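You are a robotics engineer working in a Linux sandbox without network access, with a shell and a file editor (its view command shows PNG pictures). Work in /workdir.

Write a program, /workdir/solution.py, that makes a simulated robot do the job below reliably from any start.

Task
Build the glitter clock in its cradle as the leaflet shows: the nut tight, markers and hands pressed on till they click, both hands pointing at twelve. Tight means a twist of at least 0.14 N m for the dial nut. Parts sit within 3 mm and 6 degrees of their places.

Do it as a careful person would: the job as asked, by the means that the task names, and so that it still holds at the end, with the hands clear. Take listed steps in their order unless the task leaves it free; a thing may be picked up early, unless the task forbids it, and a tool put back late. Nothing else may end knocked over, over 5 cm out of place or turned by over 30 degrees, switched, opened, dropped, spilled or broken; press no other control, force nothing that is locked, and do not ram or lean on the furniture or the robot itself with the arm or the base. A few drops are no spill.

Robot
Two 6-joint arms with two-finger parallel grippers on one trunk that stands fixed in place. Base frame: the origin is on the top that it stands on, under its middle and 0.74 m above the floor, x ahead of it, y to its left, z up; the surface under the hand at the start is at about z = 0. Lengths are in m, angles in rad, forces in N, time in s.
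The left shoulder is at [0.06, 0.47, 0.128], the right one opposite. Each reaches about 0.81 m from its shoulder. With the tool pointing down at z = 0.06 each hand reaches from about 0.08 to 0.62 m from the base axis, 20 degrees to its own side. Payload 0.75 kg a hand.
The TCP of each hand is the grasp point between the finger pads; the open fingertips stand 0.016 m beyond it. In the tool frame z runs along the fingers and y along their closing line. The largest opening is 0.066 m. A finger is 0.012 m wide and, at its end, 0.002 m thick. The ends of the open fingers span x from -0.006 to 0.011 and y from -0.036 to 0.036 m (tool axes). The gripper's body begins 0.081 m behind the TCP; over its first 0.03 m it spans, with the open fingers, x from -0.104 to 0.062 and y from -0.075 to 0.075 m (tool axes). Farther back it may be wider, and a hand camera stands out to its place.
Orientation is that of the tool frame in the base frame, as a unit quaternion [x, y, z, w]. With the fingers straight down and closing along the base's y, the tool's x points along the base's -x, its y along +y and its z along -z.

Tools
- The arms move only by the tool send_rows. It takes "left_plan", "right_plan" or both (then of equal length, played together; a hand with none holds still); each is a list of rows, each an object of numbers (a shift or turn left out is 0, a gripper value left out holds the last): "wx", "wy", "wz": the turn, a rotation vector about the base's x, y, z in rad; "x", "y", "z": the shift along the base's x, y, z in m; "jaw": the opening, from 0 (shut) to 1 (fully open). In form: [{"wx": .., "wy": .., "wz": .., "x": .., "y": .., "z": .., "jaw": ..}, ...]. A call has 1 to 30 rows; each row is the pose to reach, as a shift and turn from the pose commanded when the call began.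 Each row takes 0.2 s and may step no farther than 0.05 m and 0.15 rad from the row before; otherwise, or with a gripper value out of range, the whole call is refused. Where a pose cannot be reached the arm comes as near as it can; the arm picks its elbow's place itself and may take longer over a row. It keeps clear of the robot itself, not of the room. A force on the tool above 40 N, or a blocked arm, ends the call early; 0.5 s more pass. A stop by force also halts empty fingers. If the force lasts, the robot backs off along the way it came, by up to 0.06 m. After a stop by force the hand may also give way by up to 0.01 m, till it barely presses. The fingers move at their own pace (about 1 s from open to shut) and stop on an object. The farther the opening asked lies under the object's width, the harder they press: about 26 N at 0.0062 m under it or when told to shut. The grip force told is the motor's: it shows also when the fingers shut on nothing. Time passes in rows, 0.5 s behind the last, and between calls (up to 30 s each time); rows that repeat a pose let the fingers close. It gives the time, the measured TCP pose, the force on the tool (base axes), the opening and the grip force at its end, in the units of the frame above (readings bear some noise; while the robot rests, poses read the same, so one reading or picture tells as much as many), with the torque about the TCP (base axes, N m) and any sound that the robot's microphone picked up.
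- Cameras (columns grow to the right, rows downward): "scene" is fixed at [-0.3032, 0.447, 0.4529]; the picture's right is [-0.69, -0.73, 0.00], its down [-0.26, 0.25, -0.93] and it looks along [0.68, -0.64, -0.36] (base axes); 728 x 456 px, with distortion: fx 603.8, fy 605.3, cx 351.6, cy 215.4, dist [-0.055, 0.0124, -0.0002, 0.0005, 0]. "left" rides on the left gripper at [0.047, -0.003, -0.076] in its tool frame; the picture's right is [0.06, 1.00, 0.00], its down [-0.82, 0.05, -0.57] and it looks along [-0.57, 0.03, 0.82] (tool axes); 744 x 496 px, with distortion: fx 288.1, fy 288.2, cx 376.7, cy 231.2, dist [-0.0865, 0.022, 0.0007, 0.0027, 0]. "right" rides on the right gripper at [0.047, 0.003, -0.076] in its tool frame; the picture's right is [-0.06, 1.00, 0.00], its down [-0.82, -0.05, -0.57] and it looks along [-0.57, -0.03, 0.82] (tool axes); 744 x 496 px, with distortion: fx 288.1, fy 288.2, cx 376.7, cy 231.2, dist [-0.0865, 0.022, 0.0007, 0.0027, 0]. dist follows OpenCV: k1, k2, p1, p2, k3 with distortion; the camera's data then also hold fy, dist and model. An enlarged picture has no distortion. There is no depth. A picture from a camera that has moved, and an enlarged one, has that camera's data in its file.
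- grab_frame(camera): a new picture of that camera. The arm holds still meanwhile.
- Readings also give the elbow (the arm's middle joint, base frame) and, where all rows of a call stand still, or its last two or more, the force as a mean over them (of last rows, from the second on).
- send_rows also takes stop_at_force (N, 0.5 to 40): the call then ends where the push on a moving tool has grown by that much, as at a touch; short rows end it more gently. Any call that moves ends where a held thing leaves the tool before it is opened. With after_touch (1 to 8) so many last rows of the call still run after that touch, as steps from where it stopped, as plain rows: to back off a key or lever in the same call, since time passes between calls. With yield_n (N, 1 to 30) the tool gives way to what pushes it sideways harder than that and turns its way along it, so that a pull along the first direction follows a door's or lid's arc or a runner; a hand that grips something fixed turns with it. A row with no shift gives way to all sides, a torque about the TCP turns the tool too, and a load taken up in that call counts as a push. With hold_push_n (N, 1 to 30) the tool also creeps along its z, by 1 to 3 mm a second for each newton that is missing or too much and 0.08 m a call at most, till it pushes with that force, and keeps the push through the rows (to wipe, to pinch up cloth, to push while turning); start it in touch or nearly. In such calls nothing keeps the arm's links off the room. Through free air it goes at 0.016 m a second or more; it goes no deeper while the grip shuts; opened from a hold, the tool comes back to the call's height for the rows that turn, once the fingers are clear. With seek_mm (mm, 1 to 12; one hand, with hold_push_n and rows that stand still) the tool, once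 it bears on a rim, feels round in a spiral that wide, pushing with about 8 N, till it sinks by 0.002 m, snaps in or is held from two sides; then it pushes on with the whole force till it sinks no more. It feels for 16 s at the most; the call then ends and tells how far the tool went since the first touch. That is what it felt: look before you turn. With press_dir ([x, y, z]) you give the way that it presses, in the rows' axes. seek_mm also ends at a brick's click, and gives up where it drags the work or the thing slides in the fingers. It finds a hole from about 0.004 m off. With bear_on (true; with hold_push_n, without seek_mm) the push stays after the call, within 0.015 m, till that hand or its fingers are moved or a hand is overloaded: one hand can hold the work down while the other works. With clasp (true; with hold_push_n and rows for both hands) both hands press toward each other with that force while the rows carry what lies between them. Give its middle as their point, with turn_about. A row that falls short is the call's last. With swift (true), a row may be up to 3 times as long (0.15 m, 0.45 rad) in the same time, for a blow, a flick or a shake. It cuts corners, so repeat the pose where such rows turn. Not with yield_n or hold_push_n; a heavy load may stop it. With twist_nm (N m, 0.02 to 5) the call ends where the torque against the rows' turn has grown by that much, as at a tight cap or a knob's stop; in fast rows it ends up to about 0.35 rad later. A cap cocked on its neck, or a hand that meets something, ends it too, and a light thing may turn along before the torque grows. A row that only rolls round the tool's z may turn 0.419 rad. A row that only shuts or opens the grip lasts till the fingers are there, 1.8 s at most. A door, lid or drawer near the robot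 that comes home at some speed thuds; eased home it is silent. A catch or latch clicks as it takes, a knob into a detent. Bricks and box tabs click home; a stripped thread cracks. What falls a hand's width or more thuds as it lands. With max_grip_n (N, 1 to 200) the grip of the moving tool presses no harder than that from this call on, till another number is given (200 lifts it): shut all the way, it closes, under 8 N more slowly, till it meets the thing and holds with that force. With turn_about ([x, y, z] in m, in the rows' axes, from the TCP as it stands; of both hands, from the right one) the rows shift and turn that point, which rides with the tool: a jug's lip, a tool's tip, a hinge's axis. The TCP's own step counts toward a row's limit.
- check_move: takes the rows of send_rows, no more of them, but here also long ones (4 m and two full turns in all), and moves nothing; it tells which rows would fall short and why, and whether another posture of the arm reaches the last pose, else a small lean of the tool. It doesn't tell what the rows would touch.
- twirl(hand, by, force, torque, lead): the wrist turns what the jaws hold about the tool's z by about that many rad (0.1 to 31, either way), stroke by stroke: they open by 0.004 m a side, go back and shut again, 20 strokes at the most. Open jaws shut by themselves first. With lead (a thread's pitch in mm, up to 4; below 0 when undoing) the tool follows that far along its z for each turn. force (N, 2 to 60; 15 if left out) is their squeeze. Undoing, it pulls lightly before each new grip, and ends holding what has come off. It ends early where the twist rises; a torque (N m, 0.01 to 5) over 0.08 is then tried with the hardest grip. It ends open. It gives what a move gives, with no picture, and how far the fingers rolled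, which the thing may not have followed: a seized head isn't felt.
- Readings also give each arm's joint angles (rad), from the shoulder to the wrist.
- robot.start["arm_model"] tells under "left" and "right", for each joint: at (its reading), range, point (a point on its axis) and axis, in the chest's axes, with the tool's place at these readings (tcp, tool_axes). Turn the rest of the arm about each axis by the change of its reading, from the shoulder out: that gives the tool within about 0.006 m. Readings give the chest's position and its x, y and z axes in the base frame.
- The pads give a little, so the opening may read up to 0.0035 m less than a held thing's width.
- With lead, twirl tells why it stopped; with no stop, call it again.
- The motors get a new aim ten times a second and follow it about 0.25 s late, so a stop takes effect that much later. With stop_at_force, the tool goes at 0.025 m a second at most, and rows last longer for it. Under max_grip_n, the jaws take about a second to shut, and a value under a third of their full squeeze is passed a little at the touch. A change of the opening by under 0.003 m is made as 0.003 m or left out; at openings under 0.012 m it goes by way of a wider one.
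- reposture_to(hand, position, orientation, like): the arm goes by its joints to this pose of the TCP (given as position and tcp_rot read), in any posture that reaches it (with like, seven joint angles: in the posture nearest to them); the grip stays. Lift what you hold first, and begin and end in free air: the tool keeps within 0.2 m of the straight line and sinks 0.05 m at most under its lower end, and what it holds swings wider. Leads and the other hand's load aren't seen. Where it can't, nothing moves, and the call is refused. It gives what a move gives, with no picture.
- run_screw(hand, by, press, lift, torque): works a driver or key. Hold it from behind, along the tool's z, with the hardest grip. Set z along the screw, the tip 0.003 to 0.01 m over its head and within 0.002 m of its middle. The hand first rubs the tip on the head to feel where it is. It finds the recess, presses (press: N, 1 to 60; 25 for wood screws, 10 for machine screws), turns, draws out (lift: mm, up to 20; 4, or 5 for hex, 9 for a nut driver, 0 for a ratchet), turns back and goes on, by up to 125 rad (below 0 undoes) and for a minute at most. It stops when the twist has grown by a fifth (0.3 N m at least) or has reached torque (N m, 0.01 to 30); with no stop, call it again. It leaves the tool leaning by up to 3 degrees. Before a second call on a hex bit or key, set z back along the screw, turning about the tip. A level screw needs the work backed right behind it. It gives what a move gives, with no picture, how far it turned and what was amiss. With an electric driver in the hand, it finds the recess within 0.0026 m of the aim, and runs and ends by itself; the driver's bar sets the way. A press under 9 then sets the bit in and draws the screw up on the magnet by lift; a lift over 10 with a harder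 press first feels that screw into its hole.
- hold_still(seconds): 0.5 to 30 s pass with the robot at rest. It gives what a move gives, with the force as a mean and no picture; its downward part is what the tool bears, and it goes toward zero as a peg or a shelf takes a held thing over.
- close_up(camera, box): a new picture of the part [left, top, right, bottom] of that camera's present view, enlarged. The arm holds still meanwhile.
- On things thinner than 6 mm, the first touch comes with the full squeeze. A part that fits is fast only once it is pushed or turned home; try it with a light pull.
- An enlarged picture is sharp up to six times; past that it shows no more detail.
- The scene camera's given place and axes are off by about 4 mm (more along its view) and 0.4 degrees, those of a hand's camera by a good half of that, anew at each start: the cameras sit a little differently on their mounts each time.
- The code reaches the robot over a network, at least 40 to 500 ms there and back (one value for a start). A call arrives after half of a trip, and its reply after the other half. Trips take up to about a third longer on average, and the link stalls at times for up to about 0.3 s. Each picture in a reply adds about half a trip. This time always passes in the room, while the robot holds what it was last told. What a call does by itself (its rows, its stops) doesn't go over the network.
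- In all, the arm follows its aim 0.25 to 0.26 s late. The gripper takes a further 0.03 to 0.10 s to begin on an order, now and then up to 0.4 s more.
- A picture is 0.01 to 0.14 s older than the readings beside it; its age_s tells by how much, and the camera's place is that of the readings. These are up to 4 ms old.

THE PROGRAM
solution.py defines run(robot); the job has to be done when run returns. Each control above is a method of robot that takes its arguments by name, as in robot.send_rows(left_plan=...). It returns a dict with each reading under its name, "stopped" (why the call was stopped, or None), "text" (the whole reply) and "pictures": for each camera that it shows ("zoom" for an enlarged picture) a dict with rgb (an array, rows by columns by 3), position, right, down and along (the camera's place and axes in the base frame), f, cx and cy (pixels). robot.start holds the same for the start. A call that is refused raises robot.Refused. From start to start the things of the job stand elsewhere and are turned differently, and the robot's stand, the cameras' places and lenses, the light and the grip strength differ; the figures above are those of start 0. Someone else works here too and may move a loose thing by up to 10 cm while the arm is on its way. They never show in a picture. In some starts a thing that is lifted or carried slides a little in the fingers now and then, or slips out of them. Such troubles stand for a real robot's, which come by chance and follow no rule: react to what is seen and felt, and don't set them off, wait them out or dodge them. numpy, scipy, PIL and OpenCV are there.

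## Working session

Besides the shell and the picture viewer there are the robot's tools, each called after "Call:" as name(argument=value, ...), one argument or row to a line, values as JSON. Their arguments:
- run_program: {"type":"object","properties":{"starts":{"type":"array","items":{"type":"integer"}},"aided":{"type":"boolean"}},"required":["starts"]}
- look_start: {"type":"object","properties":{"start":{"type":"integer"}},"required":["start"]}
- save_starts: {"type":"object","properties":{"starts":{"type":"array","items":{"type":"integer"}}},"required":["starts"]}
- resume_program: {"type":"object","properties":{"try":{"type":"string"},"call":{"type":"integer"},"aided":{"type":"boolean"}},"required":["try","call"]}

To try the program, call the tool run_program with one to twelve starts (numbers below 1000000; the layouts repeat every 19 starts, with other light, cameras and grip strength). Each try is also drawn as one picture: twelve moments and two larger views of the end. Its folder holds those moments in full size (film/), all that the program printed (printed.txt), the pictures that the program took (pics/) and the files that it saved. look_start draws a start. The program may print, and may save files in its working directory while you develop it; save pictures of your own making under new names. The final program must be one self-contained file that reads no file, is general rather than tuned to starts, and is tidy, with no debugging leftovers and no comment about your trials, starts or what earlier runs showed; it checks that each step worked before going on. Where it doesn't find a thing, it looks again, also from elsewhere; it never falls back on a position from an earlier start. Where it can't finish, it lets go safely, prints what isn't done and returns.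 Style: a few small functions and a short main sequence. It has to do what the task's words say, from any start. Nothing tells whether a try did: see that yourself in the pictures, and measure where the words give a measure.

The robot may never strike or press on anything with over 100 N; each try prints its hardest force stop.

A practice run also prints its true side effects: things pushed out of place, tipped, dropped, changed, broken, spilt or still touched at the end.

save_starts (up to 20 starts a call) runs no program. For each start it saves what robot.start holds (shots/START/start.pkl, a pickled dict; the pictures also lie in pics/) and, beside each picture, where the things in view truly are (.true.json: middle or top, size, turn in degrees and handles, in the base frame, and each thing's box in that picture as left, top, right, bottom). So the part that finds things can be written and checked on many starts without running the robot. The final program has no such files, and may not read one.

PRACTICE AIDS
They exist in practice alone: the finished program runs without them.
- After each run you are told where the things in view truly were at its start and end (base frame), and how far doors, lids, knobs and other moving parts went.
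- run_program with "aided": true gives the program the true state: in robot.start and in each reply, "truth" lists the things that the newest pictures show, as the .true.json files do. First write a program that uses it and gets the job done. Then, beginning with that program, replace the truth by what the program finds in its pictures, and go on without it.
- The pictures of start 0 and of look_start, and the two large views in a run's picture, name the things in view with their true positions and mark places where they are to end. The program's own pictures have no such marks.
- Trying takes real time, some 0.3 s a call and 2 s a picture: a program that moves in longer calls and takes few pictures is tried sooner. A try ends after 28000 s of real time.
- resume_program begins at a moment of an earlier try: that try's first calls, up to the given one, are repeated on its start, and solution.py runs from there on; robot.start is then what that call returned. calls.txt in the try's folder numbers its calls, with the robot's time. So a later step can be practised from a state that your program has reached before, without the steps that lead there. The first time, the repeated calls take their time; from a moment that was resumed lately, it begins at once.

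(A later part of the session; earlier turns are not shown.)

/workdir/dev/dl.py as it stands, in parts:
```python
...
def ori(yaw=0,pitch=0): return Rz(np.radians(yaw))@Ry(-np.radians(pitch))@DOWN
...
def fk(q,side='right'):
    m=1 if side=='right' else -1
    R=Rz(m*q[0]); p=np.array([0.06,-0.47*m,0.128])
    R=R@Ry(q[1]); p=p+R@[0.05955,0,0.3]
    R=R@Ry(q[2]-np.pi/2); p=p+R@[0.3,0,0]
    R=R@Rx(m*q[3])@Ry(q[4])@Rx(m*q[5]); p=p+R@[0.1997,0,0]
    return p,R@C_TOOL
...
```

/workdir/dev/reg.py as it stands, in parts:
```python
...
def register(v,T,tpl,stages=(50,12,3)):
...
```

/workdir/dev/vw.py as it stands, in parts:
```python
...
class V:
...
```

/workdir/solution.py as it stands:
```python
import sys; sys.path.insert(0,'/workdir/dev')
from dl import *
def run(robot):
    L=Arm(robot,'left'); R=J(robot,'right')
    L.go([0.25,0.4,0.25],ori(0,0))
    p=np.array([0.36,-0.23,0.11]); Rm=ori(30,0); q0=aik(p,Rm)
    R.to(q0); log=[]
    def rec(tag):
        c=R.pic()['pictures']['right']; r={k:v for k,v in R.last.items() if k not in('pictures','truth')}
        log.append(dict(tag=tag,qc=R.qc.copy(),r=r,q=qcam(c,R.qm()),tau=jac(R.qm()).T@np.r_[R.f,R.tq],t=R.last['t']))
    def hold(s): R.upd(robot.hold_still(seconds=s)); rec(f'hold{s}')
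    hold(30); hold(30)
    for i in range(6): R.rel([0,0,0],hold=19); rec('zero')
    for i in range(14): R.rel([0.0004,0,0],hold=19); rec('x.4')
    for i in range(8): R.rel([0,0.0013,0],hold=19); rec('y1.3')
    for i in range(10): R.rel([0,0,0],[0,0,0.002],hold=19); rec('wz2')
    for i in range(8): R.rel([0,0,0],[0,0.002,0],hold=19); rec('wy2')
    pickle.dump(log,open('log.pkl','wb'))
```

View /tmp/m1.png

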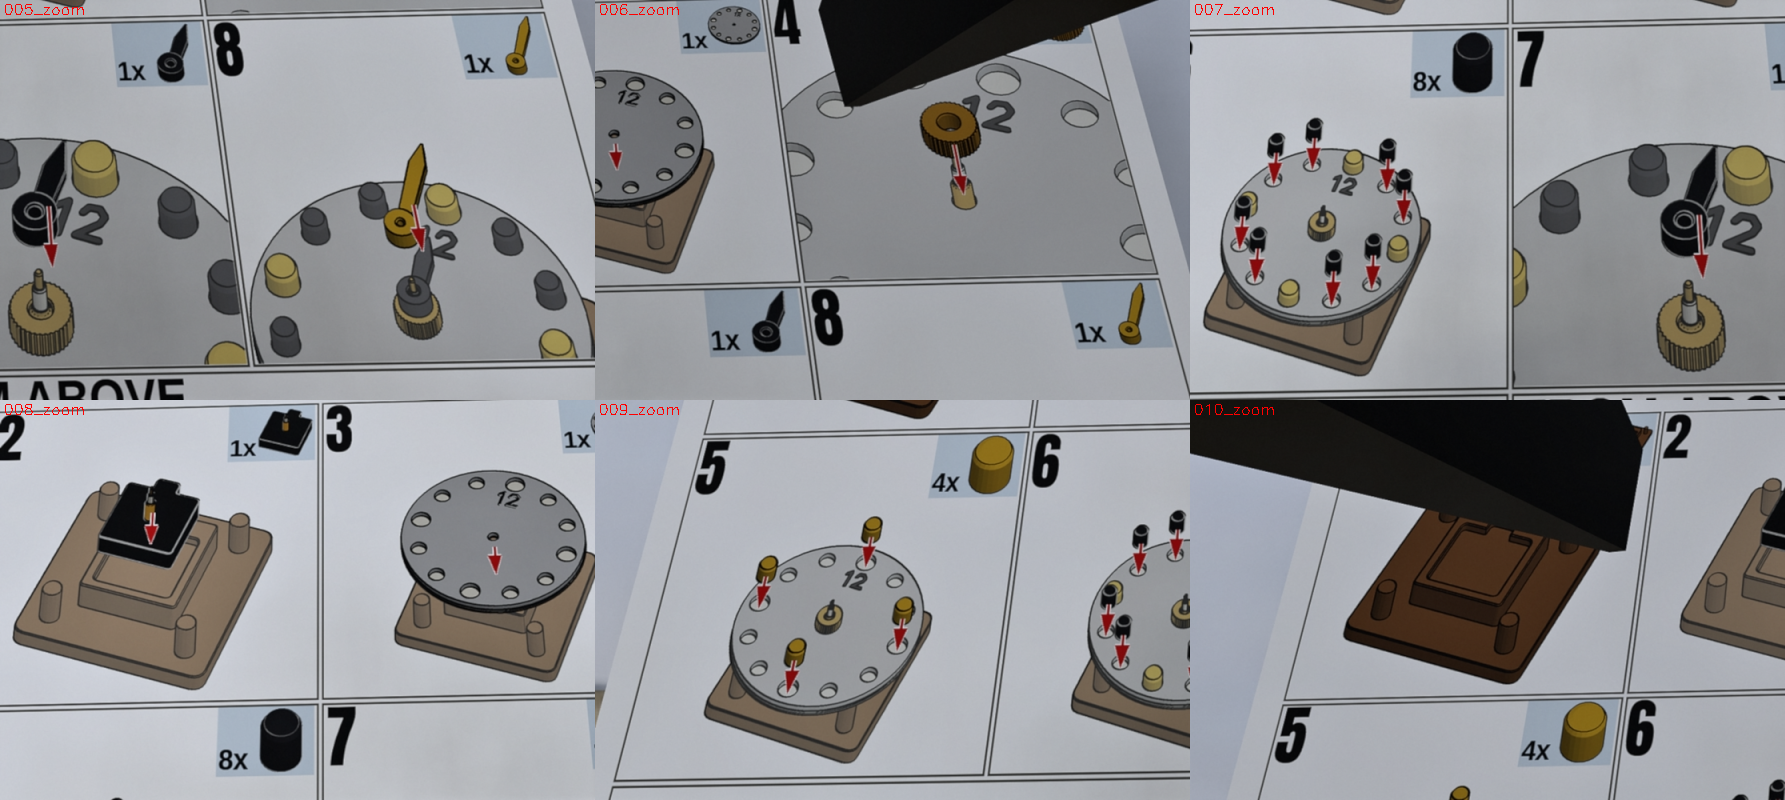

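View /tmp/m2.png

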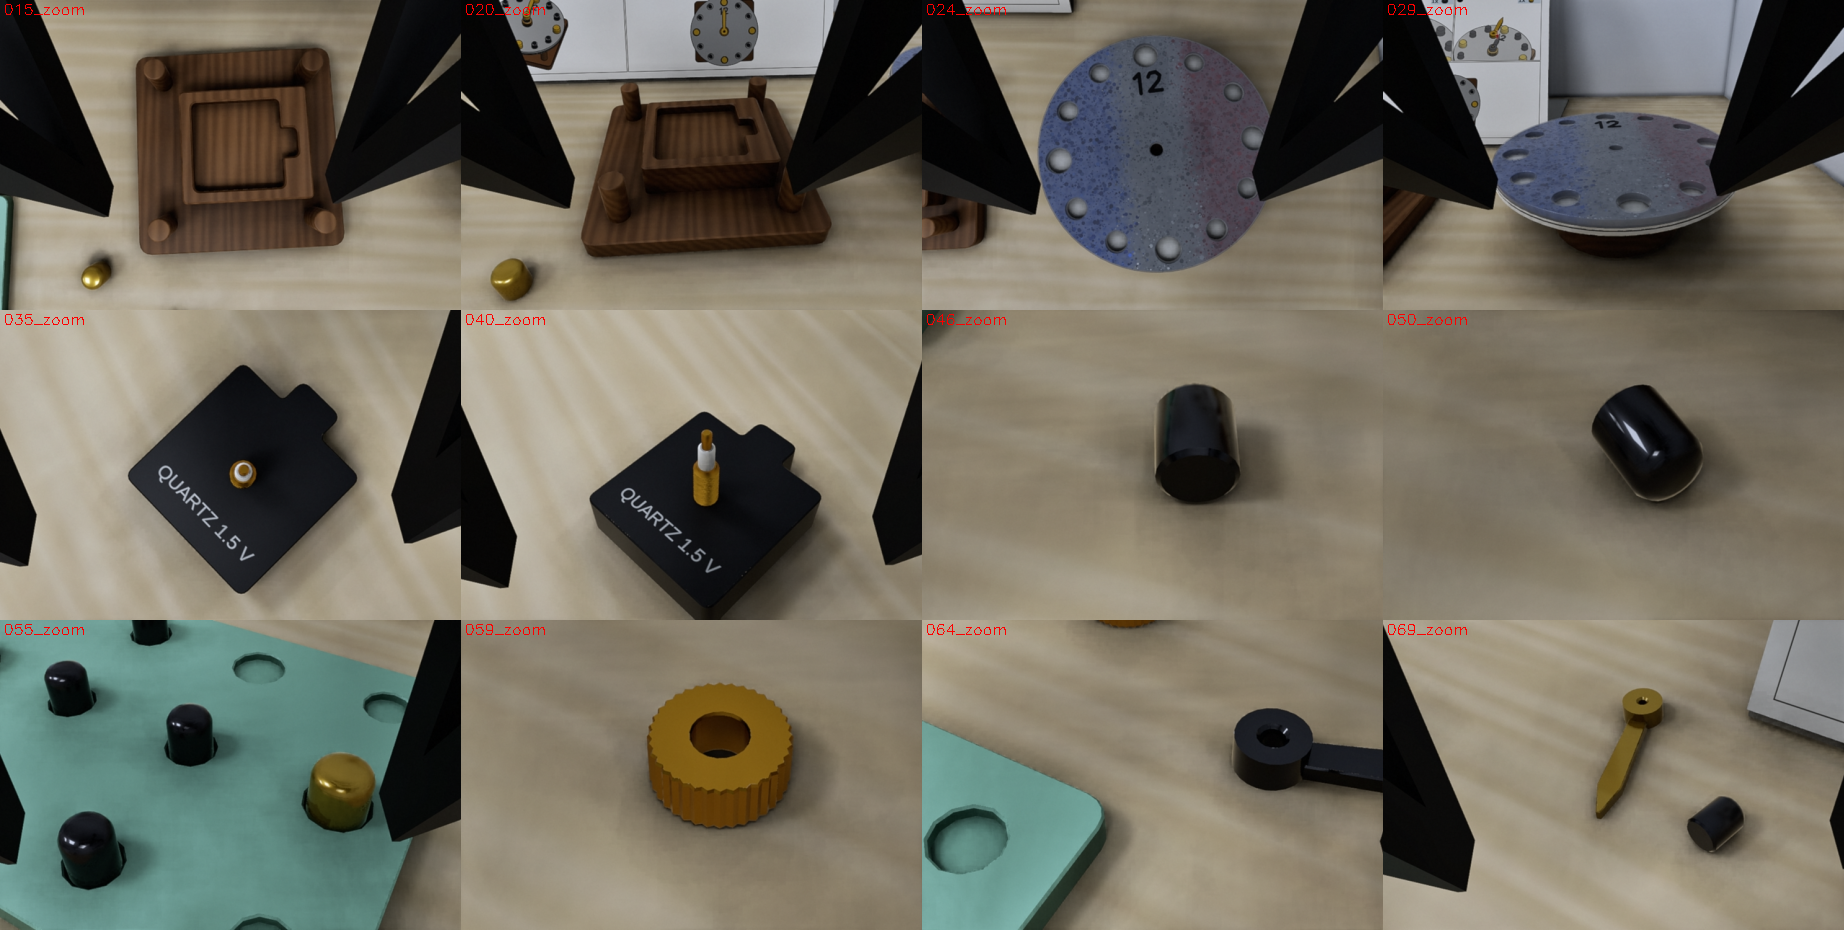

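```bash
mkdir -p /workdir/dev/src; cd /workdir; cat > dev/src/a_geom.py <<'EOF'
import itertools

import cv2
import numpy as np
from scipy.optimize import least_squares
from scipy.spatial.transform import Rotation

MM = 0.001
DEG = np.pi / 180
inv = np.linalg.inv
norm = np.linalg.norm


# ---------------------------------------------------------------- poses (4 x 4, also stacked)

def pose(position=(0, 0, 0), axes=np.eye(3)):
    position, axes = np.asarray(position, float), np.asarray(axes, float)
    result = np.zeros(np.broadcast_shapes(position.shape[:-1], axes.shape[:-2]) + (4, 4))
    result[..., :3, :3], result[..., :3, 3], result[..., 3, 3] = axes, position, 1
    return result


def spin(axis, angle):
    """The turn about coordinate axis 0, 1 or 2."""
    result = pose(np.zeros(np.shape(angle) + (3,)))
    i, j = (axis + 1) % 3, (axis + 2) % 3
    result[..., i, i] = result[..., j, j] = np.cos(angle)
    result[..., j, i], result[..., i, j] = np.sin(angle), -np.sin(angle)
    return result


def from_vector(vector):
    """The pose for a shift followed by a rotation vector."""
    vector = np.array(vector, float)
    return pose(vector[..., :3], Rotation.from_rotvec(vector[..., 3:]).as_matrix())


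def to_vector(frame):
    return np.concatenate([frame[..., :3, 3], Rotation.from_matrix(frame[..., :3, :3]).as_rotvec()], -1)


def moved(frame, points):
    return points @ np.swapaxes(frame[..., :3, :3], -1, -2) + frame[..., None, :3, 3]


def difference(goal, start):
    """Shift and turn from one pose to another, in the base's axes."""
    turn = goal[..., :3, :3] @ np.swapaxes(start[..., :3, :3], -1, -2)
    return to_vector(pose(goal[..., :3, 3] - start[..., :3, 3], turn))


def raised(frame, height):
    return pose((0, 0, height)) @ frame


def heading(frame):
    return np.arctan2(frame[1, 0], frame[0, 0])


def wrapped(angle):
    return (angle + np.pi) % (2 * np.pi) - np.pi


def downward(yaw, pitch=0.0):
    """The tool pointing down with its camera behind it, seen along yaw; pitch swings the fingers ahead."""
    return spin(2, yaw) @ spin(1, np.pi - np.asarray(pitch))


# ---------------------------------------------------------------- kinematics

UPPER_ARM, FOREARM, HAND = np.array([0.05955, 0, 0.3]), 0.3, 0.1997
LINKS = [(2, pose()), (1, pose(UPPER_ARM)), (1, pose((FOREARM, 0, 0))), (0, pose()), (1, pose()),
         (0, pose((HAND, 0, 0)) @ spin(1, np.pi / 2))]
JOINT_LOW = np.array([-2.0, -1.2, -1.25, -1.9, 0.2, -2.9])
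JOINT_HIGH = np.array([2.0, 1.17, 1.45, 1.9, 2.1, 2.9])


def link_frames(joints, shoulder):
    """The frame at the end of each link; the last one is the tool's."""
    frames = [pose(shoulder)]
    for index, (axis, link) in enumerate(LINKS):
        frames.append(frames[-1] @ spin(axis, joints[..., index]) @ link)
    return frames[1:]


def solve_joints(tool, shoulder):
    """Elbow-up joint angles for a tool pose; NaN where it is out of reach."""
    wrist = tool[..., :3, 3] - HAND * tool[..., :3, 2] - shoulder
    upper, bend, span = norm(UPPER_ARM), np.arctan2(UPPER_ARM[0], UPPER_ARM[2]), norm(wrist, axis=-1)
    with np.errstate(invalid="ignore"):
        at_shoulder = np.arccos((upper ** 2 + span ** 2 - FOREARM ** 2) / (2 * upper * span))
        at_elbow = np.arccos((upper ** 2 + FOREARM ** 2 - span ** 2) / (2 * upper * FOREARM))
    waist = np.arctan2(wrist[..., 1], wrist[..., 0])
    lean = np.arccos(wrist[..., 2] / span) - at_shoulder - bend
    elbow = np.pi / 2 - at_elbow + bend
    rest = spin(1, -lean - elbow) @ spin(2, -waist) @ tool @ spin(1, -np.pi / 2)
    return np.stack([waist, lean, elbow, np.arctan2(rest[..., 1, 0], -rest[..., 2, 0]),
                     np.arccos(np.clip(rest[..., 0, 0], -1, 1)),
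                     np.arctan2(rest[..., 0, 1], rest[..., 0, 2])], -1)
EOF
cat > dev/d1.py <<'EOF'
import sys,pickle; sys.path.insert(0,'/workdir/dev/src')
from a_geom import *
class A:
    def __init__(s,robot,side):
        s.r=robot; s.side=side; s.sh=np.array([0.06,0.47 if side=='left' else -0.47,0.128]); s.upd(robot.start); s.log=[]
    def upd(s,r):
        s.last=r; s.T=pose(r[s.side+'_position'],Rotation.from_quat(r[s.side+'_tcp_rot']).as_matrix()); s.q=solve_joints(s.T,s.sh)
    def to(s,q,hold=6,jaw=None):
        for n in range(1,200):
            P=link_frames(np.linspace(s.q,q,n+1),s.sh)[-1]; d=difference(P[1:],P[:-1])
            if norm(d[:,:3],axis=1).max()<0.045 and norm(d[:,3:],axis=1).max()<0.14: break
        P=np.concatenate([P]+[P[-1:]]*hold)
        for i in range(0,len(P)-1,20):
            rows=[dict(zip(('x','y','z','wx','wy','wz'),map(float,v))) for v in difference(P[i+1:i+21],P[i])]
            if jaw is not None: rows[0]['jaw']=jaw
            r=s.r.send_rows(**{s.side+'_plan':rows}); s.upd(r)
            if r['stopped']: print('STOP',s.side,r['stopped'],q); return
    def go(s,T,**k):
        q=solve_joints(T,s.sh)
        if not(np.all(q>JOINT_LOW) and np.all(q<JOINT_HIGH)): return False
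        s.to(q,**k); return True
    def rec(s,tag,target=None,half=None):
        r=s.r.grab_frame(camera=s.side); c=r['pictures'][s.side]; z=None
        if target is not None:
            X=np.array([c['right'],c['down'],c['along']])@(np.array(target)-c['position']); u,v=X[:2]/X[2]*288+[c['cx'],c['cy']]; h=half*288/X[2]
            z=s.r.close_up(camera=s.side,box=[int(b) for b in[max(0,u-h*1.3),max(0,v-h),min(743,u+h*1.3),min(495,v+h)]])['pictures']['zoom']
        s.log.append(dict(tag=tag,side=s.side,T=s.T,pic=c,zoom=z,truth=r.get('truth'),w=s.last[s.side+'_width'])); return c
    def az(s,p): return np.arctan2(p[1]-s.sh[1],p[0]-s.sh[0])
    def view(s,target,dist,dyaw,tilt,off=0):
        """ray from camera to target is tilt from vertical; target appears off degrees below the picture's middle"""
        R=downward(s.az(target)+dyaw*DEG,(tilt-35-off)*DEG); a=(35+off)*DEG
        c=np.array(target)-dist*(R[:3,:3]@[-np.sin(a),0,np.cos(a)])
        T=pose(c-R[:3,:3]@[0.047,0,-0.076],R[:3,:3])
        pts=moved(T,np.array([[-0.11,0,-0.1],[0,0.08,-0.1],[0,-0.08,-0.1],[0,0,0.016],[0.07,0,-0.08],[0,0,-0.25]]))
        if pts[:,0].max()>0.53 or pts[:,1].min()<-0.6 or pts[:,2].min()<target[2]+0.03 or np.hypot(pts[:,0],pts[:,1]).min()<0.1: return False
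        q=solve_joints(T,s.sh)
        if s.side=='right' and -0.47+0.3*np.sin(q[1])*np.sin(q[0])<-0.58: return False
        return s.go(T)
def green(c):
    im=c['rgb'].astype(float); m=(im[...,1]>im[...,0]*1.15)&(im[...,1]>im[...,2]*1.0)&(im[...,1]>50)
    v,u=np.nonzero(m)
    if len(u)<500: return None
    d=np.c_[(u-c['cx'])/288,(v-c['cy'])/288,np.ones(len(u))]@np.array([c['right'],c['down'],c['along']]); P=np.array(c['position'])-d*(c['position'][2]/d[:,2:])
    return len(u),(np.percentile(P,5,0)+np.percentile(P,95,0))/2
def run(robot):
    L,R=A(robot,'left'),A(robot,'right'); g=[]
    for w,r,z,p in[(-65,0.36,0.27,-10),(-45,0.40,0.27,0),(-75,0.30,0.27,-10)]:
        if L.go(pose(L.sh+[r*np.cos(w*DEG),r*np.sin(w*DEG),z-0.128])@downward(w*DEG,p*DEG)): g.append(green(L.rec('survey')))
    tray=max([x for x in g if x],key=lambda x:x[0])[1]; print('tray',tray)
    VS=[(0.26,0,10,10),(0.22,70,25,10),(0.3,-70,20,15),(0.25,0,50,15),(0.2,140,30,5),(0.2,-140,30,5),(0.36,0,30,0),(0.2,-40,45,10),(0.2,40,45,10),(0.18,0,5,15)]
    for v in VS:
        if L.view(tray,*v): L.rec('tray',tray,0.13)
    L.go(pose((0.3,0.45,0.25))@downward(0))
    for w,r,z,p in[(0,0.25,0.28,-15),(35,0.27,0.28,-15),(60,0.28,0.25,-30),(75,0.33,0.25,-30),(70,0.42,0.25,-10),(48,0.42,0.27,0),(-15,0.3,0.25,10)]:
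        if R.go(pose(R.sh+[r*np.cos(w*DEG),r*np.sin(w*DEG),z-0.128])@downward(w*DEG,p*DEG)): R.rec('survey')
    tr={}
    for t in robot.start['truth']+[t for l in L.log+R.log for t in l['truth']]: tr[t['name']]=np.array(t['centre'])
    for name,P,h in[('dial',tr['glitter clock dial'],0.11),('cradle',tr['clock cradle'],0.12),('tray',tray,0.13)]:
        for v in VS:
            if R.view(P,*v): R.rec(name,P,h)
    R.go(pose((0.3,-0.2,0.2))@downward(45*DEG))
    print([sum(l['tag']==t for l in a.log) for a in(L,R) for t in('survey','tray','dial','cradle')])
    st={k:v for k,v in robot.start.items()}
    pickle.dump(dict(start=st,log=L.log+R.log),open('log.pkl','wb'))
EOF
cp dev/d1.py solution.py; python -c "
import sys; sys.path.insert(0,'dev/src'); sys.path.insert(0,'dev')
from a_geom import *; import dl
q=np.array([0.855,-0.084,1.302,0.3,1.7,0.852]); p,R=dl.fk(q); g=q-[0,0,np.pi/2,0,0,0]
T=link_frames(g,np.array([0.06,-0.47,0.128]))[-1]; print(T[:3,3]-p,np.abs(T[:3,:3]-R).max(),solve_joints(T,np.array([0.06,-0.47,0.128]))-g, np.abs(downward(0.3,0.2)[:3,:3]-dl.ori(np.degrees(.3),np.degrees(.2))).max())"
```

```text
[0. 0. 0.] 1.1102230246251565e-16 [ 0.  0.  0.  0. -0. -0.] 3.0531133177191805e-16
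```

Call:
run_program(
  starts=[0,3,5,9,13,16],
  aided=true,
)

```text
start 0: the program ran to its end; ended at 266 s after 145 calls; force stops 0; side effects: none; picture: runs/011_start0/film.png
truly, at the start (base frame, m): clock cradle middle [0.404, -0.241, 0.021], turned -178.0 degrees; clock movement middle [0.113, -0.256, 0.024], turned -76.0 degrees; glitter clock dial middle [0.408, -0.453, 0.05], turned -84.0 degrees; dial nut middle [0.437, -0.04, 0.005], turned -122.0 degrees; small hour marker middle [0.192, 0.111, 0.007], turned 105.0 degrees; small hour marker middle [0.308, 0.034, 0.012], turned -90.0 degrees; large hour marker middle [0.308, 0.079, 0.012], turned -90.0 degrees; small hour marker middle [0.353, 0.034, 0.012], turned -90.0 degrees; small hour marker middle [0.263, -0.011, 0.012], turned -90.0 degrees; large hour marker middle [0.308, -0.056, 0.012], turned -90.0 degrees; small hour marker middle [0.236, -0.134, 0.007], turned 20.0 degrees; small hour marker middle [0.308, -0.011, 0.012], turned -90.0 degrees; large hour marker middle [0.317, -0.142, 0.008], turned 90.0 degrees; small hour marker middle [0.482, 0.025, 0.007], turned -17.0 degrees; small hour marker middle [0.278, -0.198, 0.007], turned -131.0 degrees; large hour marker middle [0.113, -0.051, 0.008], turned 40.0 degrees
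truly, at the end (base frame, m): clock cradle middle [0.404, -0.241, 0.021], turned -178.0 degrees; clock movement middle [0.113, -0.256, 0.024], turned -76.0 degrees; glitter clock dial middle [0.408, -0.453, 0.05], turned -84.0 degrees; dial nut middle [0.437, -0.04, 0.005], turned -122.0 degrees; small hour marker middle [0.192, 0.111, 0.007], turned 105.0 degrees; small hour marker middle [0.308, 0.034, 0.012], turned -90.0 degrees; large hour marker middle [0.308, 0.079, 0.012], turned -90.0 degrees; small hour marker middle [0.353, 0.034, 0.012], turned -90.0 degrees; small hour marker middle [0.263, -0.011, 0.012], turned -90.0 degrees; large hour marker middle [0.308, -0.056, 0.012], turned -90.0 degrees; small hour marker middle [0.236, -0.134, 0.007], turned 20.0 degrees; small hour marker middle [0.308, -0.011, 0.012], turned -90.0 degrees; large hour marker middle [0.317, -0.142, 0.008], turned 90.0 degrees; small hour marker middle [0.482, 0.025, 0.007], turned -17.0 degrees; small hour marker middle [0.278, -0.198, 0.007], turned -131.0 degrees; large hour marker middle [0.113, -0.051, 0.008], turned 40.0 degrees
tray [ 0.3249634  -0.00715307  0.        ]
[3, 8, 0, 0, 6, 8, 9, 10]

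start 3: the program ran to its end; ended at 242 s after 149 calls; force stops 0; side effects: none; picture: runs/011_start3/film.png
truly, at the start (base frame, m): clock cradle middle [0.318, -0.244, 0.021], turned -90.0 degrees; clock movement middle [0.063, -0.315, 0.024], turned -67.0 degrees; glitter clock dial middle [0.263, -0.446, 0.05], turned -98.0 degrees; dial nut middle [0.447, -0.2, 0.005], turned -179.0 degrees; small hour marker middle [0.181, 0.022, 0.007], turned 83.0 degrees; small hour marker middle [0.257, -0.01, 0.012], turned -91.0 degrees; large hour marker middle [0.258, 0.035, 0.012], turned -91.0 degrees; small hour marker middle [0.341, -0.019, 0.007], turned 115.0 degrees; small hour marker middle [0.212, -0.054, 0.012], turned -91.0 degrees; large hour marker middle [0.168, -0.192, 0.008], turned 9.0 degrees; small hour marker middle [0.153, -0.231, 0.007], turned 65.0 degrees; small hour marker middle [0.257, -0.055, 0.012], turned -91.0 degrees; large hour marker middle [0.302, -0.055, 0.012], turned -91.0 degrees; small hour marker middle [0.303, 0.035, 0.012], turned -91.0 degrees; small hour marker middle [0.343, -0.148, 0.007], turned -113.0 degrees; large hour marker middle [0.212, -0.009, 0.012], turned -91.0 degrees
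truly, at the end (base frame, m): clock cradle middle [0.318, -0.244, 0.021], turned -90.0 degrees; clock movement middle [0.063, -0.315, 0.024], turned -67.0 degrees; glitter clock dial middle [0.263, -0.446, 0.05], turned -98.0 degrees; dial nut middle [0.447, -0.2, 0.005], turned -179.0 degrees; small hour marker middle [0.181, 0.022, 0.007], turned 83.0 degrees; small hour marker middle [0.257, -0.01, 0.012], turned -91.0 degrees; large hour marker middle [0.258, 0.035, 0.012], turned -91.0 degrees; small hour marker middle [0.341, -0.019, 0.007], turned 115.0 degrees; small hour marker middle [0.212, -0.054, 0.012], turned -91.0 degrees; large hour marker middle [0.168, -0.192, 0.008], turned 9.0 degrees; small hour marker middle [0.153, -0.231, 0.007], turned 65.0 degrees; small hour marker middle [0.257, -0.055, 0.012], turned -91.0 degrees; large hour marker middle [0.302, -0.055, 0.012], turned -91.0 degrees; small hour marker middle [0.303, 0.035, 0.012], turned -91.0 degrees; small hour marker middle [0.343, -0.148, 0.007], turned -113.0 degrees; large hour marker middle [0.212, -0.009, 0.012], turned -91.0 degrees
tray [ 0.26066    -0.03851311  0.        ]
[3, 8, 0, 0, 6, 8, 10, 10]

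start 5: the program crashed; ended at 13 s after 6 calls; force stops 0; side effects: none; picture: runs/011_start5/film.png
truly, at the start (base frame, m): clock cradle middle [0.368, -0.194, 0.021], turned -90.0 degrees; clock movement middle [0.225, -0.426, 0.024], turned -25.0 degrees; glitter clock dial middle [0.4, -0.463, 0.05], turned -69.0 degrees; dial nut middle [0.497, -0.039, 0.005], turned -17.0 degrees; small hour marker middle [0.256, 0.082, 0.012], turned -88.0 degrees; small hour marker middle [0.303, 0.039, 0.012], turned -88.0 degrees; large hour marker middle [0.301, 0.084, 0.012], turned -88.0 degrees; small hour marker middle [0.348, 0.04, 0.012], turned -88.0 degrees; small hour marker middle [0.26, -0.008, 0.012], turned -88.0 degrees; large hour marker middle [0.306, -0.051, 0.012], turned -88.0 degrees; small hour marker middle [0.252, -0.105, 0.007], turned -43.0 degrees; small hour marker middle [0.305, -0.006, 0.012], turned -88.0 degrees; large hour marker middle [0.457, -0.081, 0.008], turned -56.0 degrees; small hour marker middle [0.346, 0.085, 0.012], turned -88.0 degrees; small hour marker middle [0.351, -0.049, 0.012], turned -88.0 degrees; large hour marker middle [0.258, 0.037, 0.012], turned -88.0 degrees
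truly, at the end (base frame, m): clock cradle middle [0.368, -0.194, 0.021], turned -90.0 degrees; clock movement middle [0.225, -0.426, 0.024], turned -25.0 degrees; glitter clock dial middle [0.4, -0.463, 0.05], turned -69.0 degrees; small hour marker middle [0.256, 0.082, 0.012], turned -88.0 degrees; small hour marker middle [0.303, 0.039, 0.012], turned -88.0 degrees; large hour marker middle [0.301, 0.084, 0.012], turned -88.0 degrees; small hour marker middle [0.348, 0.04, 0.012], turned -88.0 degrees; small hour marker middle [0.26, -0.008, 0.012], turned -88.0 degrees; large hour marker middle [0.306, -0.051, 0.012], turned -88.0 degrees; small hour marker middle [0.252, -0.105, 0.007], turned -43.0 degrees; small hour marker middle [0.305, -0.006, 0.012], turned -88.0 degrees; large hour marker middle [0.457, -0.081, 0.008], turned -56.0 degrees; small hour marker middle [0.346, 0.085, 0.012], turned -88.0 degrees; small hour marker middle [0.351, -0.049, 0.012], turned -88.0 degrees; large hour marker middle [0.258, 0.037, 0.012], turned -88.0 degrees; minute hand middle [0.426, 0.006, 0.004], turned -164.0 degrees
Traceback (most recent call last):
  File "solution.py", line 49, in run
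    tray=max([x for x in g if x],key=lambda x:x[0])[1]; print('tray',tray)
         ~~~^^^^^^^^^^^^^^^^^^^^^^^^^^^^^^^^^^^^^^^
ValueError: max() iterable argument is empty

start 9: the program ran to its end; ended at 290 s after 140 calls; force stops 0; side effects: none; picture: runs/011_start9/film.png
truly, at the start (base frame, m): clock cradle middle [0.406, -0.217, 0.021], turned 64.0 degrees; clock movement middle [0.24, -0.389, 0.024], turned 173.0 degrees; glitter clock dial middle [0.388, -0.481, 0.05], turned -83.0 degrees; dial nut middle [0.455, -0.046, 0.005], turned 125.0 degrees; small hour marker middle [0.263, 0.078, 0.012], turned -90.0 degrees; small hour marker middle [0.308, 0.033, 0.012], turned -90.0 degrees; large hour marker middle [0.308, 0.078, 0.012], turned -90.0 degrees; small hour marker middle [0.353, 0.033, 0.012], turned -90.0 degrees; small hour marker middle [0.263, -0.012, 0.012], turned -90.0 degrees; large hour marker middle [0.308, -0.057, 0.012], turned -90.0 degrees; small hour marker middle [0.284, -0.188, 0.007], turned 105.0 degrees; small hour marker middle [0.308, -0.012, 0.012], turned -90.0 degrees; large hour marker middle [0.353, -0.012, 0.012], turned -90.0 degrees; small hour marker middle [0.41, 0.08, 0.007], turned 122.0 degrees; small hour marker middle [0.353, -0.057, 0.012], turned -90.0 degrees; large hour marker middle [0.263, 0.033, 0.012], turned -90.0 degrees
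truly, at the end (base frame, m): clock cradle middle [0.376, -0.305, 0.021], turned 65.0 degrees; clock movement middle [0.24, -0.389, 0.024], turned 173.0 degrees; glitter clock dial middle [0.388, -0.481, 0.05], turned -83.0 degrees; dial nut middle [0.455, -0.046, 0.005], turned 125.0 degrees; small hour marker middle [0.263, 0.078, 0.012], turned -90.0 degrees; small hour marker middle [0.308, 0.033, 0.012], turned -90.0 degrees; large hour marker middle [0.308, 0.078, 0.012], turned -90.0 degrees; small hour marker middle [0.353, 0.033, 0.012], turned -90.0 degrees; small hour marker middle [0.263, -0.012, 0.012], turned -90.0 degrees; large hour marker middle [0.308, -0.057, 0.012], turned -90.0 degrees; small hour marker middle [0.284, -0.188, 0.007], turned 105.0 degrees; small hour marker middle [0.308, -0.012, 0.012], turned -90.0 degrees; large hour marker middle [0.353, -0.012, 0.012], turned -90.0 degrees; small hour marker middle [0.41, 0.08, 0.007], turned 122.0 degrees; small hour marker middle [0.353, -0.057, 0.012], turned -90.0 degrees; large hour marker middle [0.263, 0.033, 0.012], turned -90.0 degrees
tray [0.3088507  0.01359797 0.        ]
[3, 8, 0, 0, 6, 8, 9, 8]

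start 13: the program ran to its end; ended at 192 s after 122 calls; force stops 0; side effects: none; picture: runs/011_start13/film.png
truly, at the start (base frame, m): clock cradle middle [0.268, -0.194, 0.021], turned -90.0 degrees; clock movement middle [0.115, -0.241, 0.024], turned 35.0 degrees; glitter clock dial middle [0.247, -0.398, 0.05], turned -92.0 degrees; dial nut middle [0.371, -0.069, 0.005], turned -77.0 degrees; small hour marker middle [0.128, 0.049, 0.012], turned -90.0 degrees; small hour marker middle [0.172, 0.004, 0.012], turned -90.0 degrees; large hour marker middle [0.173, 0.049, 0.012], turned -90.0 degrees; small hour marker middle [0.217, 0.003, 0.012], turned -90.0 degrees; small hour marker middle [0.127, -0.041, 0.012], turned -90.0 degrees; large hour marker middle [0.172, -0.086, 0.012], turned -90.0 degrees; small hour marker middle [0.127, -0.086, 0.012], turned -90.0 degrees; small hour marker middle [0.172, -0.041, 0.012], turned -90.0 degrees; large hour marker middle [0.217, -0.042, 0.012], turned -90.0 degrees; small hour marker middle [0.315, 0.067, 0.007], turned -75.0 degrees; small hour marker middle [0.316, -0.068, 0.007], turned -91.0 degrees; large hour marker middle [0.127, 0.004, 0.012], turned -90.0 degrees
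truly, at the end (base frame, m): clock cradle middle [0.268, -0.194, 0.021], turned -90.0 degrees; clock movement middle [0.115, -0.241, 0.024], turned 35.0 degrees; glitter clock dial middle [0.247, -0.398, 0.05], turned -92.0 degrees; dial nut middle [0.371, -0.069, 0.005], turned -77.0 degrees; small hour marker middle [0.128, 0.049, 0.012], turned -90.0 degrees; small hour marker middle [0.172, 0.004, 0.012], turned -90.0 degrees; large hour marker middle [0.173, 0.049, 0.012], turned -90.0 degrees; small hour marker middle [0.217, 0.003, 0.012], turned -90.0 degrees; small hour marker middle [0.127, -0.041, 0.012], turned -90.0 degrees; large hour marker middle [0.172, -0.086, 0.012], turned -90.0 degrees; small hour marker middle [0.127, -0.086, 0.012], turned -90.0 degrees; small hour marker middle [0.172, -0.041, 0.012], turned -90.0 degrees; large hour marker middle [0.217, -0.042, 0.012], turned -90.0 degrees; small hour marker middle [0.315, 0.067, 0.007], turned -75.0 degrees; small hour marker middle [0.316, -0.068, 0.007], turned -91.0 degrees; large hour marker middle [0.127, 0.004, 0.012], turned -90.0 degrees
tray [ 0.18267434 -0.00787485  0.        ]
[3, 5, 0, 0, 6, 5, 9, 10]

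start 16: the program ran to its end; ended at 244 s after 148 calls; force stops 0; side effects: none; picture: runs/011_start16/film.png
truly, at the start (base frame, m): clock cradle middle [0.325, -0.262, 0.021], turned -55.0 degrees; clock movement middle [0.175, -0.306, 0.024], turned -94.0 degrees; glitter clock dial middle [0.266, -0.469, 0.05], turned -107.0 degrees; dial nut middle [0.365, -0.014, 0.005], turned -66.0 degrees; small hour marker middle [0.213, 0.079, 0.012], turned -90.0 degrees; small hour marker middle [0.283, 0.04, 0.015], turned 113.0 degrees; large hour marker middle [0.258, 0.079, 0.012], turned -90.0 degrees; small hour marker middle [0.448, 0.062, 0.007], turned -133.0 degrees; small hour marker middle [0.319, -0.122, 0.007], turned -125.0 degrees; large hour marker middle [0.14, -0.217, 0.008], turned -11.0 degrees; small hour marker middle [0.166, -0.182, 0.007], turned 165.0 degrees; small hour marker middle [0.258, -0.011, 0.012], turned -90.0 degrees; large hour marker middle [0.303, -0.011, 0.012], turned -90.0 degrees; small hour marker middle [0.303, 0.079, 0.012], turned -90.0 degrees; small hour marker middle [0.303, -0.056, 0.012], turned -90.0 degrees; large hour marker middle [0.116, 0.047, 0.008], turned 117.0 degrees
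truly, at the end (base frame, m): clock cradle middle [0.325, -0.262, 0.021], turned -55.0 degrees; clock movement middle [0.175, -0.306, 0.024], turned -94.0 degrees; glitter clock dial middle [0.266, -0.469, 0.05], turned -107.0 degrees; dial nut middle [0.365, -0.014, 0.005], turned -66.0 degrees; small hour marker middle [0.213, 0.079, 0.012], turned -90.0 degrees; small hour marker middle [0.283, 0.04, 0.015], turned 113.0 degrees; large hour marker middle [0.258, 0.079, 0.012], turned -90.0 degrees; small hour marker middle [0.448, 0.062, 0.007], turned -133.0 degrees; small hour marker middle [0.319, -0.122, 0.007], turned -125.0 degrees; large hour marker middle [0.14, -0.217, 0.008], turned -11.0 degrees; small hour marker middle [0.166, -0.182, 0.007], turned 165.0 degrees; small hour marker middle [0.258, -0.011, 0.012], turned -90.0 degrees; large hour marker middle [0.303, -0.011, 0.012], turned -90.0 degrees; small hour marker middle [0.303, 0.079, 0.012], turned -90.0 degrees; small hour marker middle [0.303, -0.056, 0.012], turned -90.0 degrees; large hour marker middle [0.116, 0.047, 0.008], turned 117.0 degrees
tray [0.26615842 0.03109432 0.        ]
[3, 8, 0, 0, 6, 8, 10, 10]
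```

```bash
cd /workdir; python - <<'EOF'
import pickle,cv2,numpy as np
ims=[]
for s in range(19):
    st=pickle.load(open(f'shots/{s}/start.pkl','rb')); im=st['pictures']['scene']['rgb'][:,:,::-1]
    im=cv2.resize(im,None,fx=0.52,fy=0.52,interpolation=cv2.INTER_AREA); cv2.putText(im,str(s),(3,16),0,0.6,(0,0,255),2); ims.append(im)
ims.append(ims[0]*0)
cv2.imwrite('/tmp/m1.png',np.vstack([np.hstack(ims[i:i+5]) for i in range(0,20,5)]))
rows=[]
for s in(0,13):
    L=pickle.load(open(f'runs/011_start{s}/log.pkl','rb'))['log']
    ims=[cv2.resize(l['pic']['rgb'][:,:,::-1],None,fx=0.5,fy=0.5,interpolation=cv2.INTER_AREA) for l in L if l['tag']=='survey']
    ims.append(ims[0]*0); rows+=[np.hstack(ims[:5]),np.hstack(ims[5:10])]
cv2.imwrite('/tmp/m2.png',np.vstack(rows))
EOF
```

```text
(no output)
```

View /tmp/m1.png

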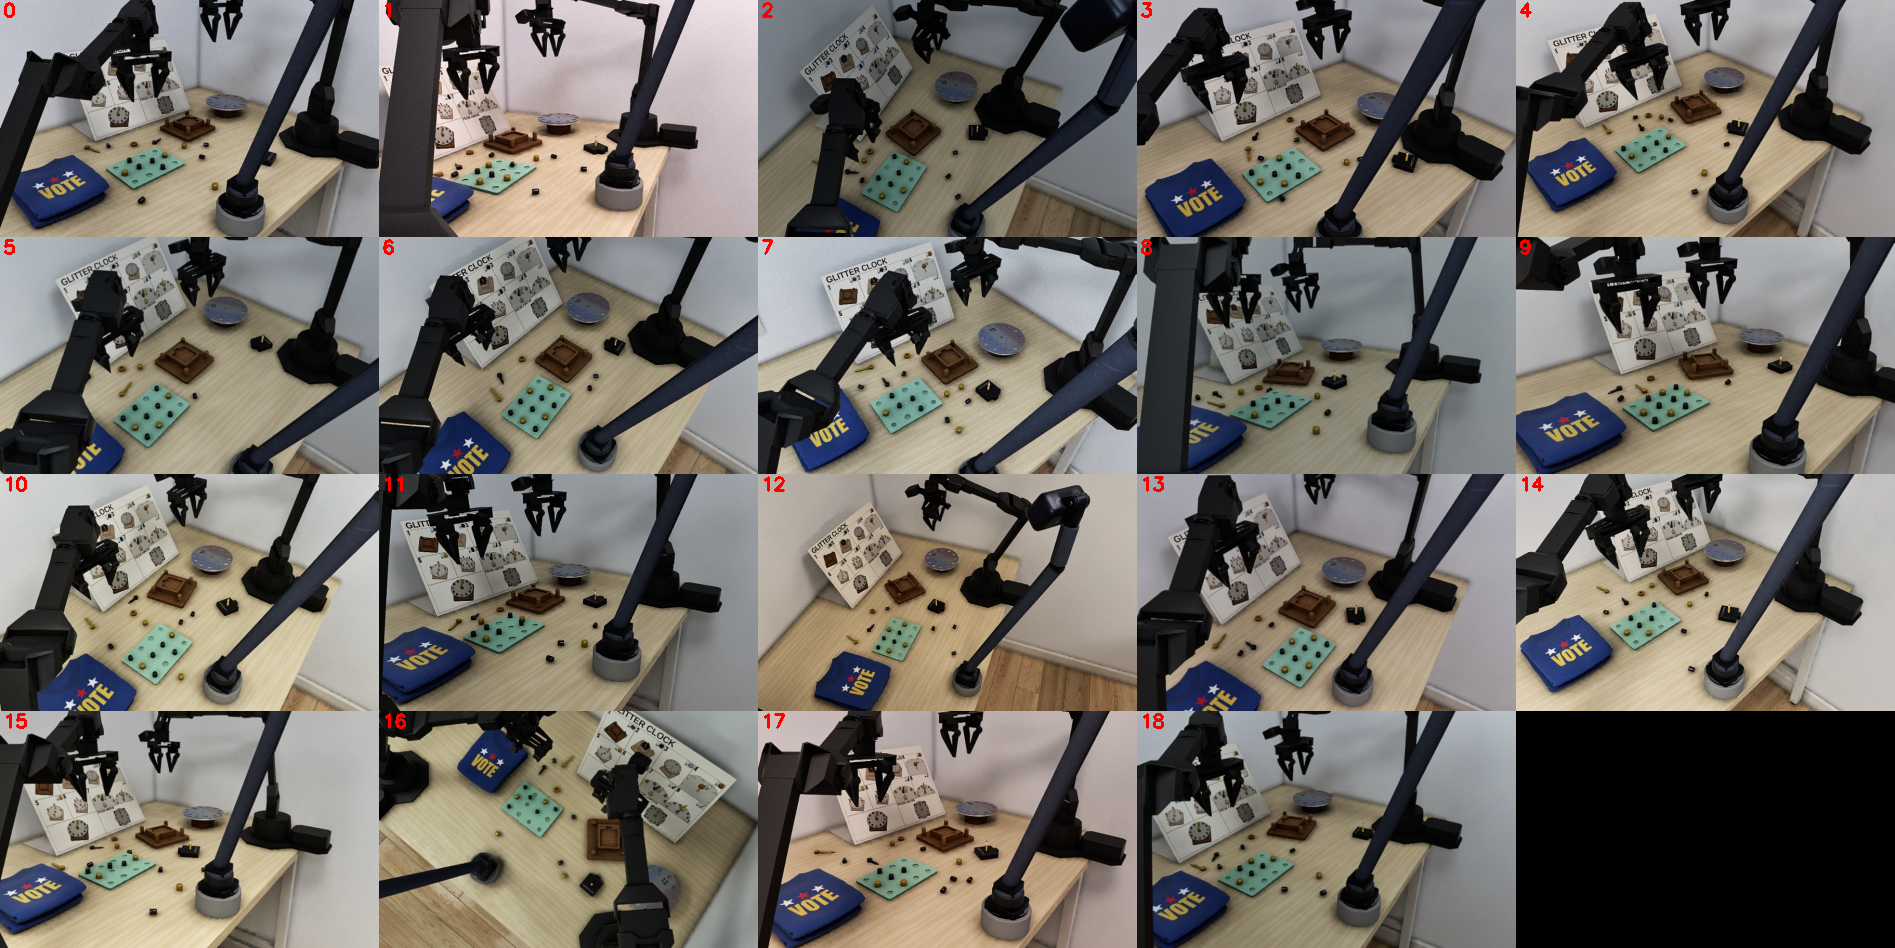

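View /tmp/m2.png

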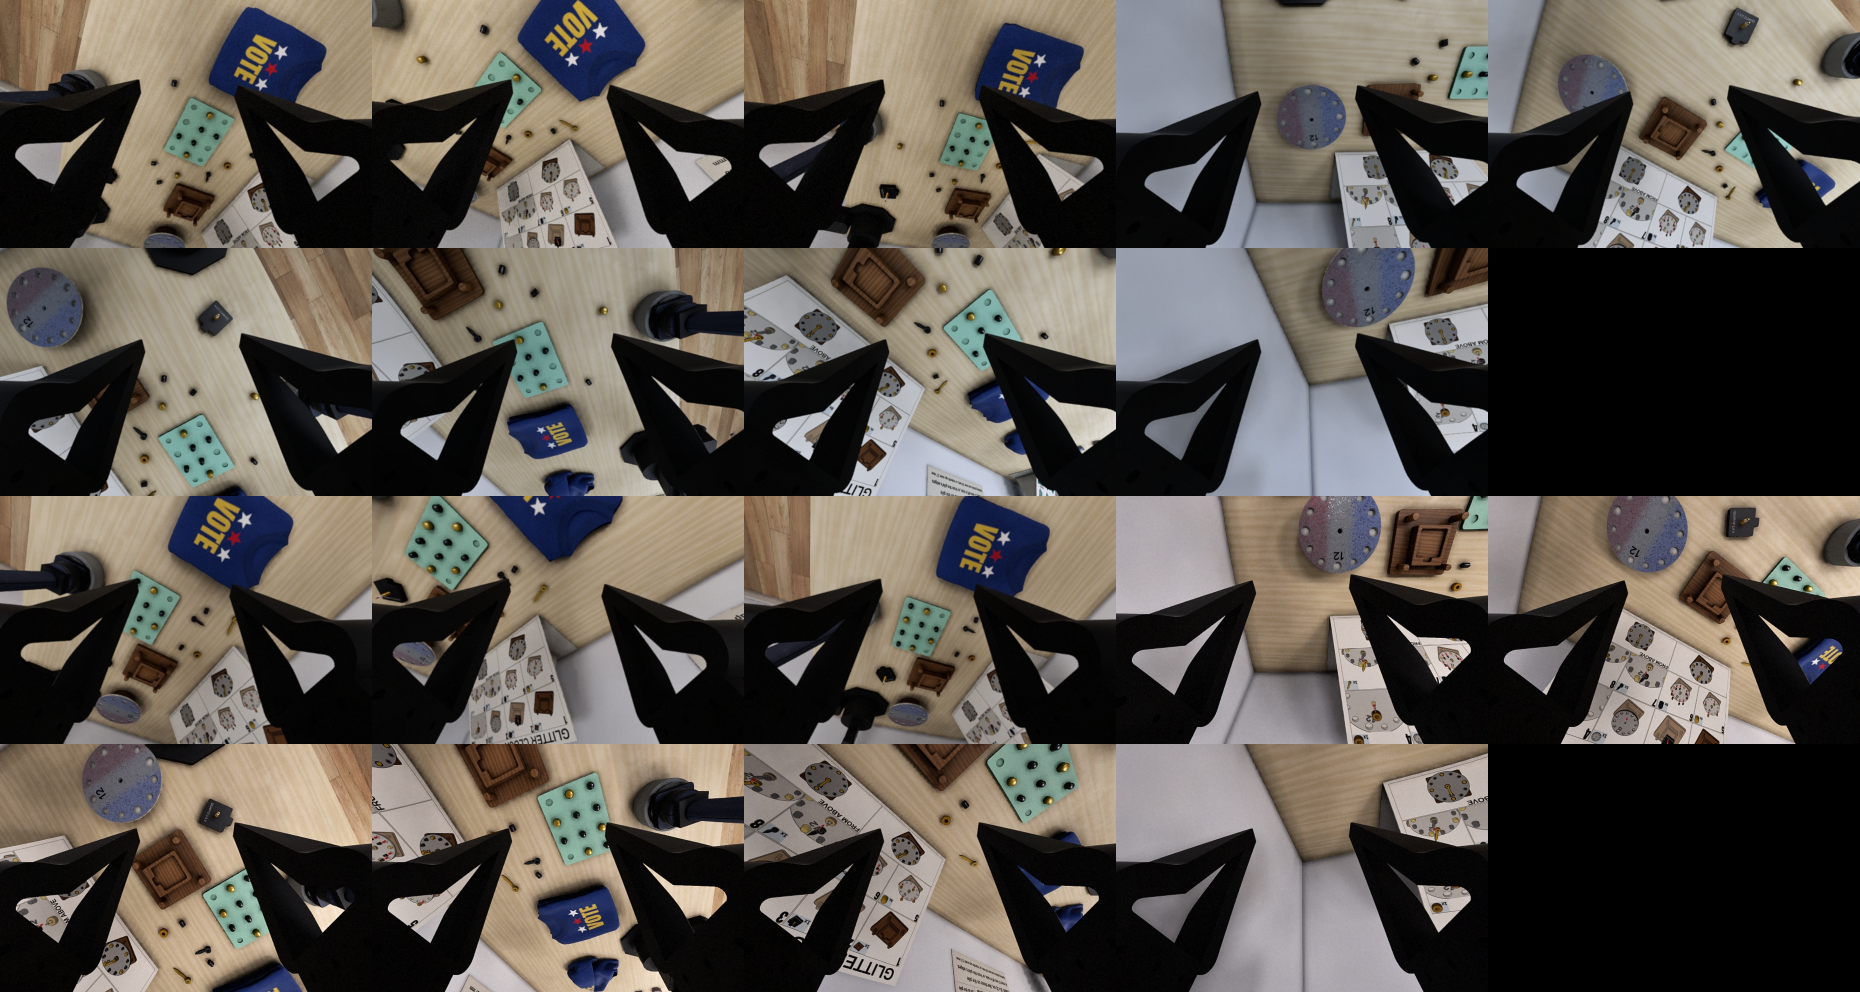

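```bash
cd /workdir; export OMP_NUM_THREADS=1 OPENBLAS_NUM_THREADS=1; cat > dev/t1.py <<'EOF'
import sys,pickle; sys.path.insert(0,'/workdir/dev/src'); sys.path.insert(0,'/workdir/dev')
from a_geom import *
import reg,vw
np.set_printoptions(precision=4,suppress=True,linewidth=170)
SH=dict(right=np.array([0.06,-0.47,0.128]),left=np.array([0.06,0.47,0.128]))
def campose(c): return pose(c['position'],Rotation.from_matrix(np.array([c['right'],c['down'],c['along']]).T).as_matrix())
def true_tool(q,sh,x):
    F=link_frames(q,sh); tip=F[-1][...,:3,3]; sag=np.zeros_like(q)
    for j in range(1,5):
        sag[...,j]=x[10+j]*np.cross(F[j][...,:3,LINKS[j][0]],tip-F[j-1][...,:3,3])[...,2]
    return pose(sh)@from_vector(np.r_[x[:5],0])@link_frames(q+x[5:11]+sag,np.zeros(3))[-1]
PRI=np.r_[[.008]*3,[.01]*2,[.05]*6,[.03]*4,[.004]*3,[.005]*3]
if __name__=='__main__':
  tpl=np.load('/workdir/dev/tpl.npy')
  for s in map(int,sys.argv[1:]):
    D=pickle.load(open(f'runs/011_start{s}/log.pkl','rb')); st=D['start']
    M=inv(pose(st['right_position'],Rotation.from_quat(st['right_tcp_rot']).as_matrix()))@campose(st['pictures']['right'])
    L=[l for l in D['log'] if l['tag']=='dial']; t=[t for l in L for t in l['truth'] if t['name'].startswith('gl')][0]
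    T0=pose(np.array(t['centre'])+[0,0,.005])@spin(2,np.radians(t['yaw'])); Q=[];O=[]
    for l in L:
        v=vw.V(l['zoom']); best=(None,0,0)
        for dx,dy in[(0,0),(1,0),(-1,0),(0,1),(0,-1),(1,1),(-1,-1),(1,-1),(-1,1)]:
            r=reg.register(v,pose((dx*.02,dy*.02,0))@T0,tpl)
            if r[1]>best[1]: best=r
            if best[1]>60: break
        if best[1]>40: Q.append(solve_joints(v.T0@inv(M),SH['right'])); O.append(inv(v.T0)@best[0])
    Q=np.array(Q);O=np.array(O)
    def f(x):
        C=true_tool(Q,SH['right'],x)@M@from_vector(x[15:21]); obj=pose((T0[0,3]+x[21],T0[1,3]+x[22],.055))@spin(2,x[23]+np.radians(t['yaw']))
        return np.r_[(to_vector(inv(C@O)@obj)/[.0003,.0003,.0003,.001,.001,.001]).ravel(),x[:21]/PRI,x[21:]/[.0005,.0005,.005]]
    r=least_squares(f,np.zeros(24),x_scale=np.r_[PRI,.001,.001,.01]); print(s,len(Q),'rms',np.sqrt((r.fun[:6*len(Q)].reshape(-1,6)**2).mean(0))); print(r.x*1e3)
    pickle.dump(dict(x=r.x,M=M),open(f'/tmp/cal{s}.pkl','wb'))
EOF
time python dev/t1.py 0 3 9 13 16
```

```text
Traceback (most recent call last):
  File "/workdir/dev/t1.py", line 23, in <module>
    r=reg.register(v,pose((dx*.02,dy*.02,0))@T0,tpl)
  File "/workdir/dev/reg.py", line 17, in register
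    c=cv2.matchTemplate(im[i-h-s:i+h+s+1,j-h-s:j+h+s+1],tpl[i-h:i+h+1,j-h:j+h+1],cv2.TM_CCOEFF_NORMED)
cv2.error: OpenCV(4.12.0) /io/opencv/modules/imgproc/src/templmatch.cpp:1168: error: (-215:Assertion failed) (depth == CV_8U || depth == CV_32F) && type == _templ.type() && _img.dims() <= 2 in function 'matchTemplate'


real	0m0.609s
user	0m0.503s
sys	0m0.105s
```

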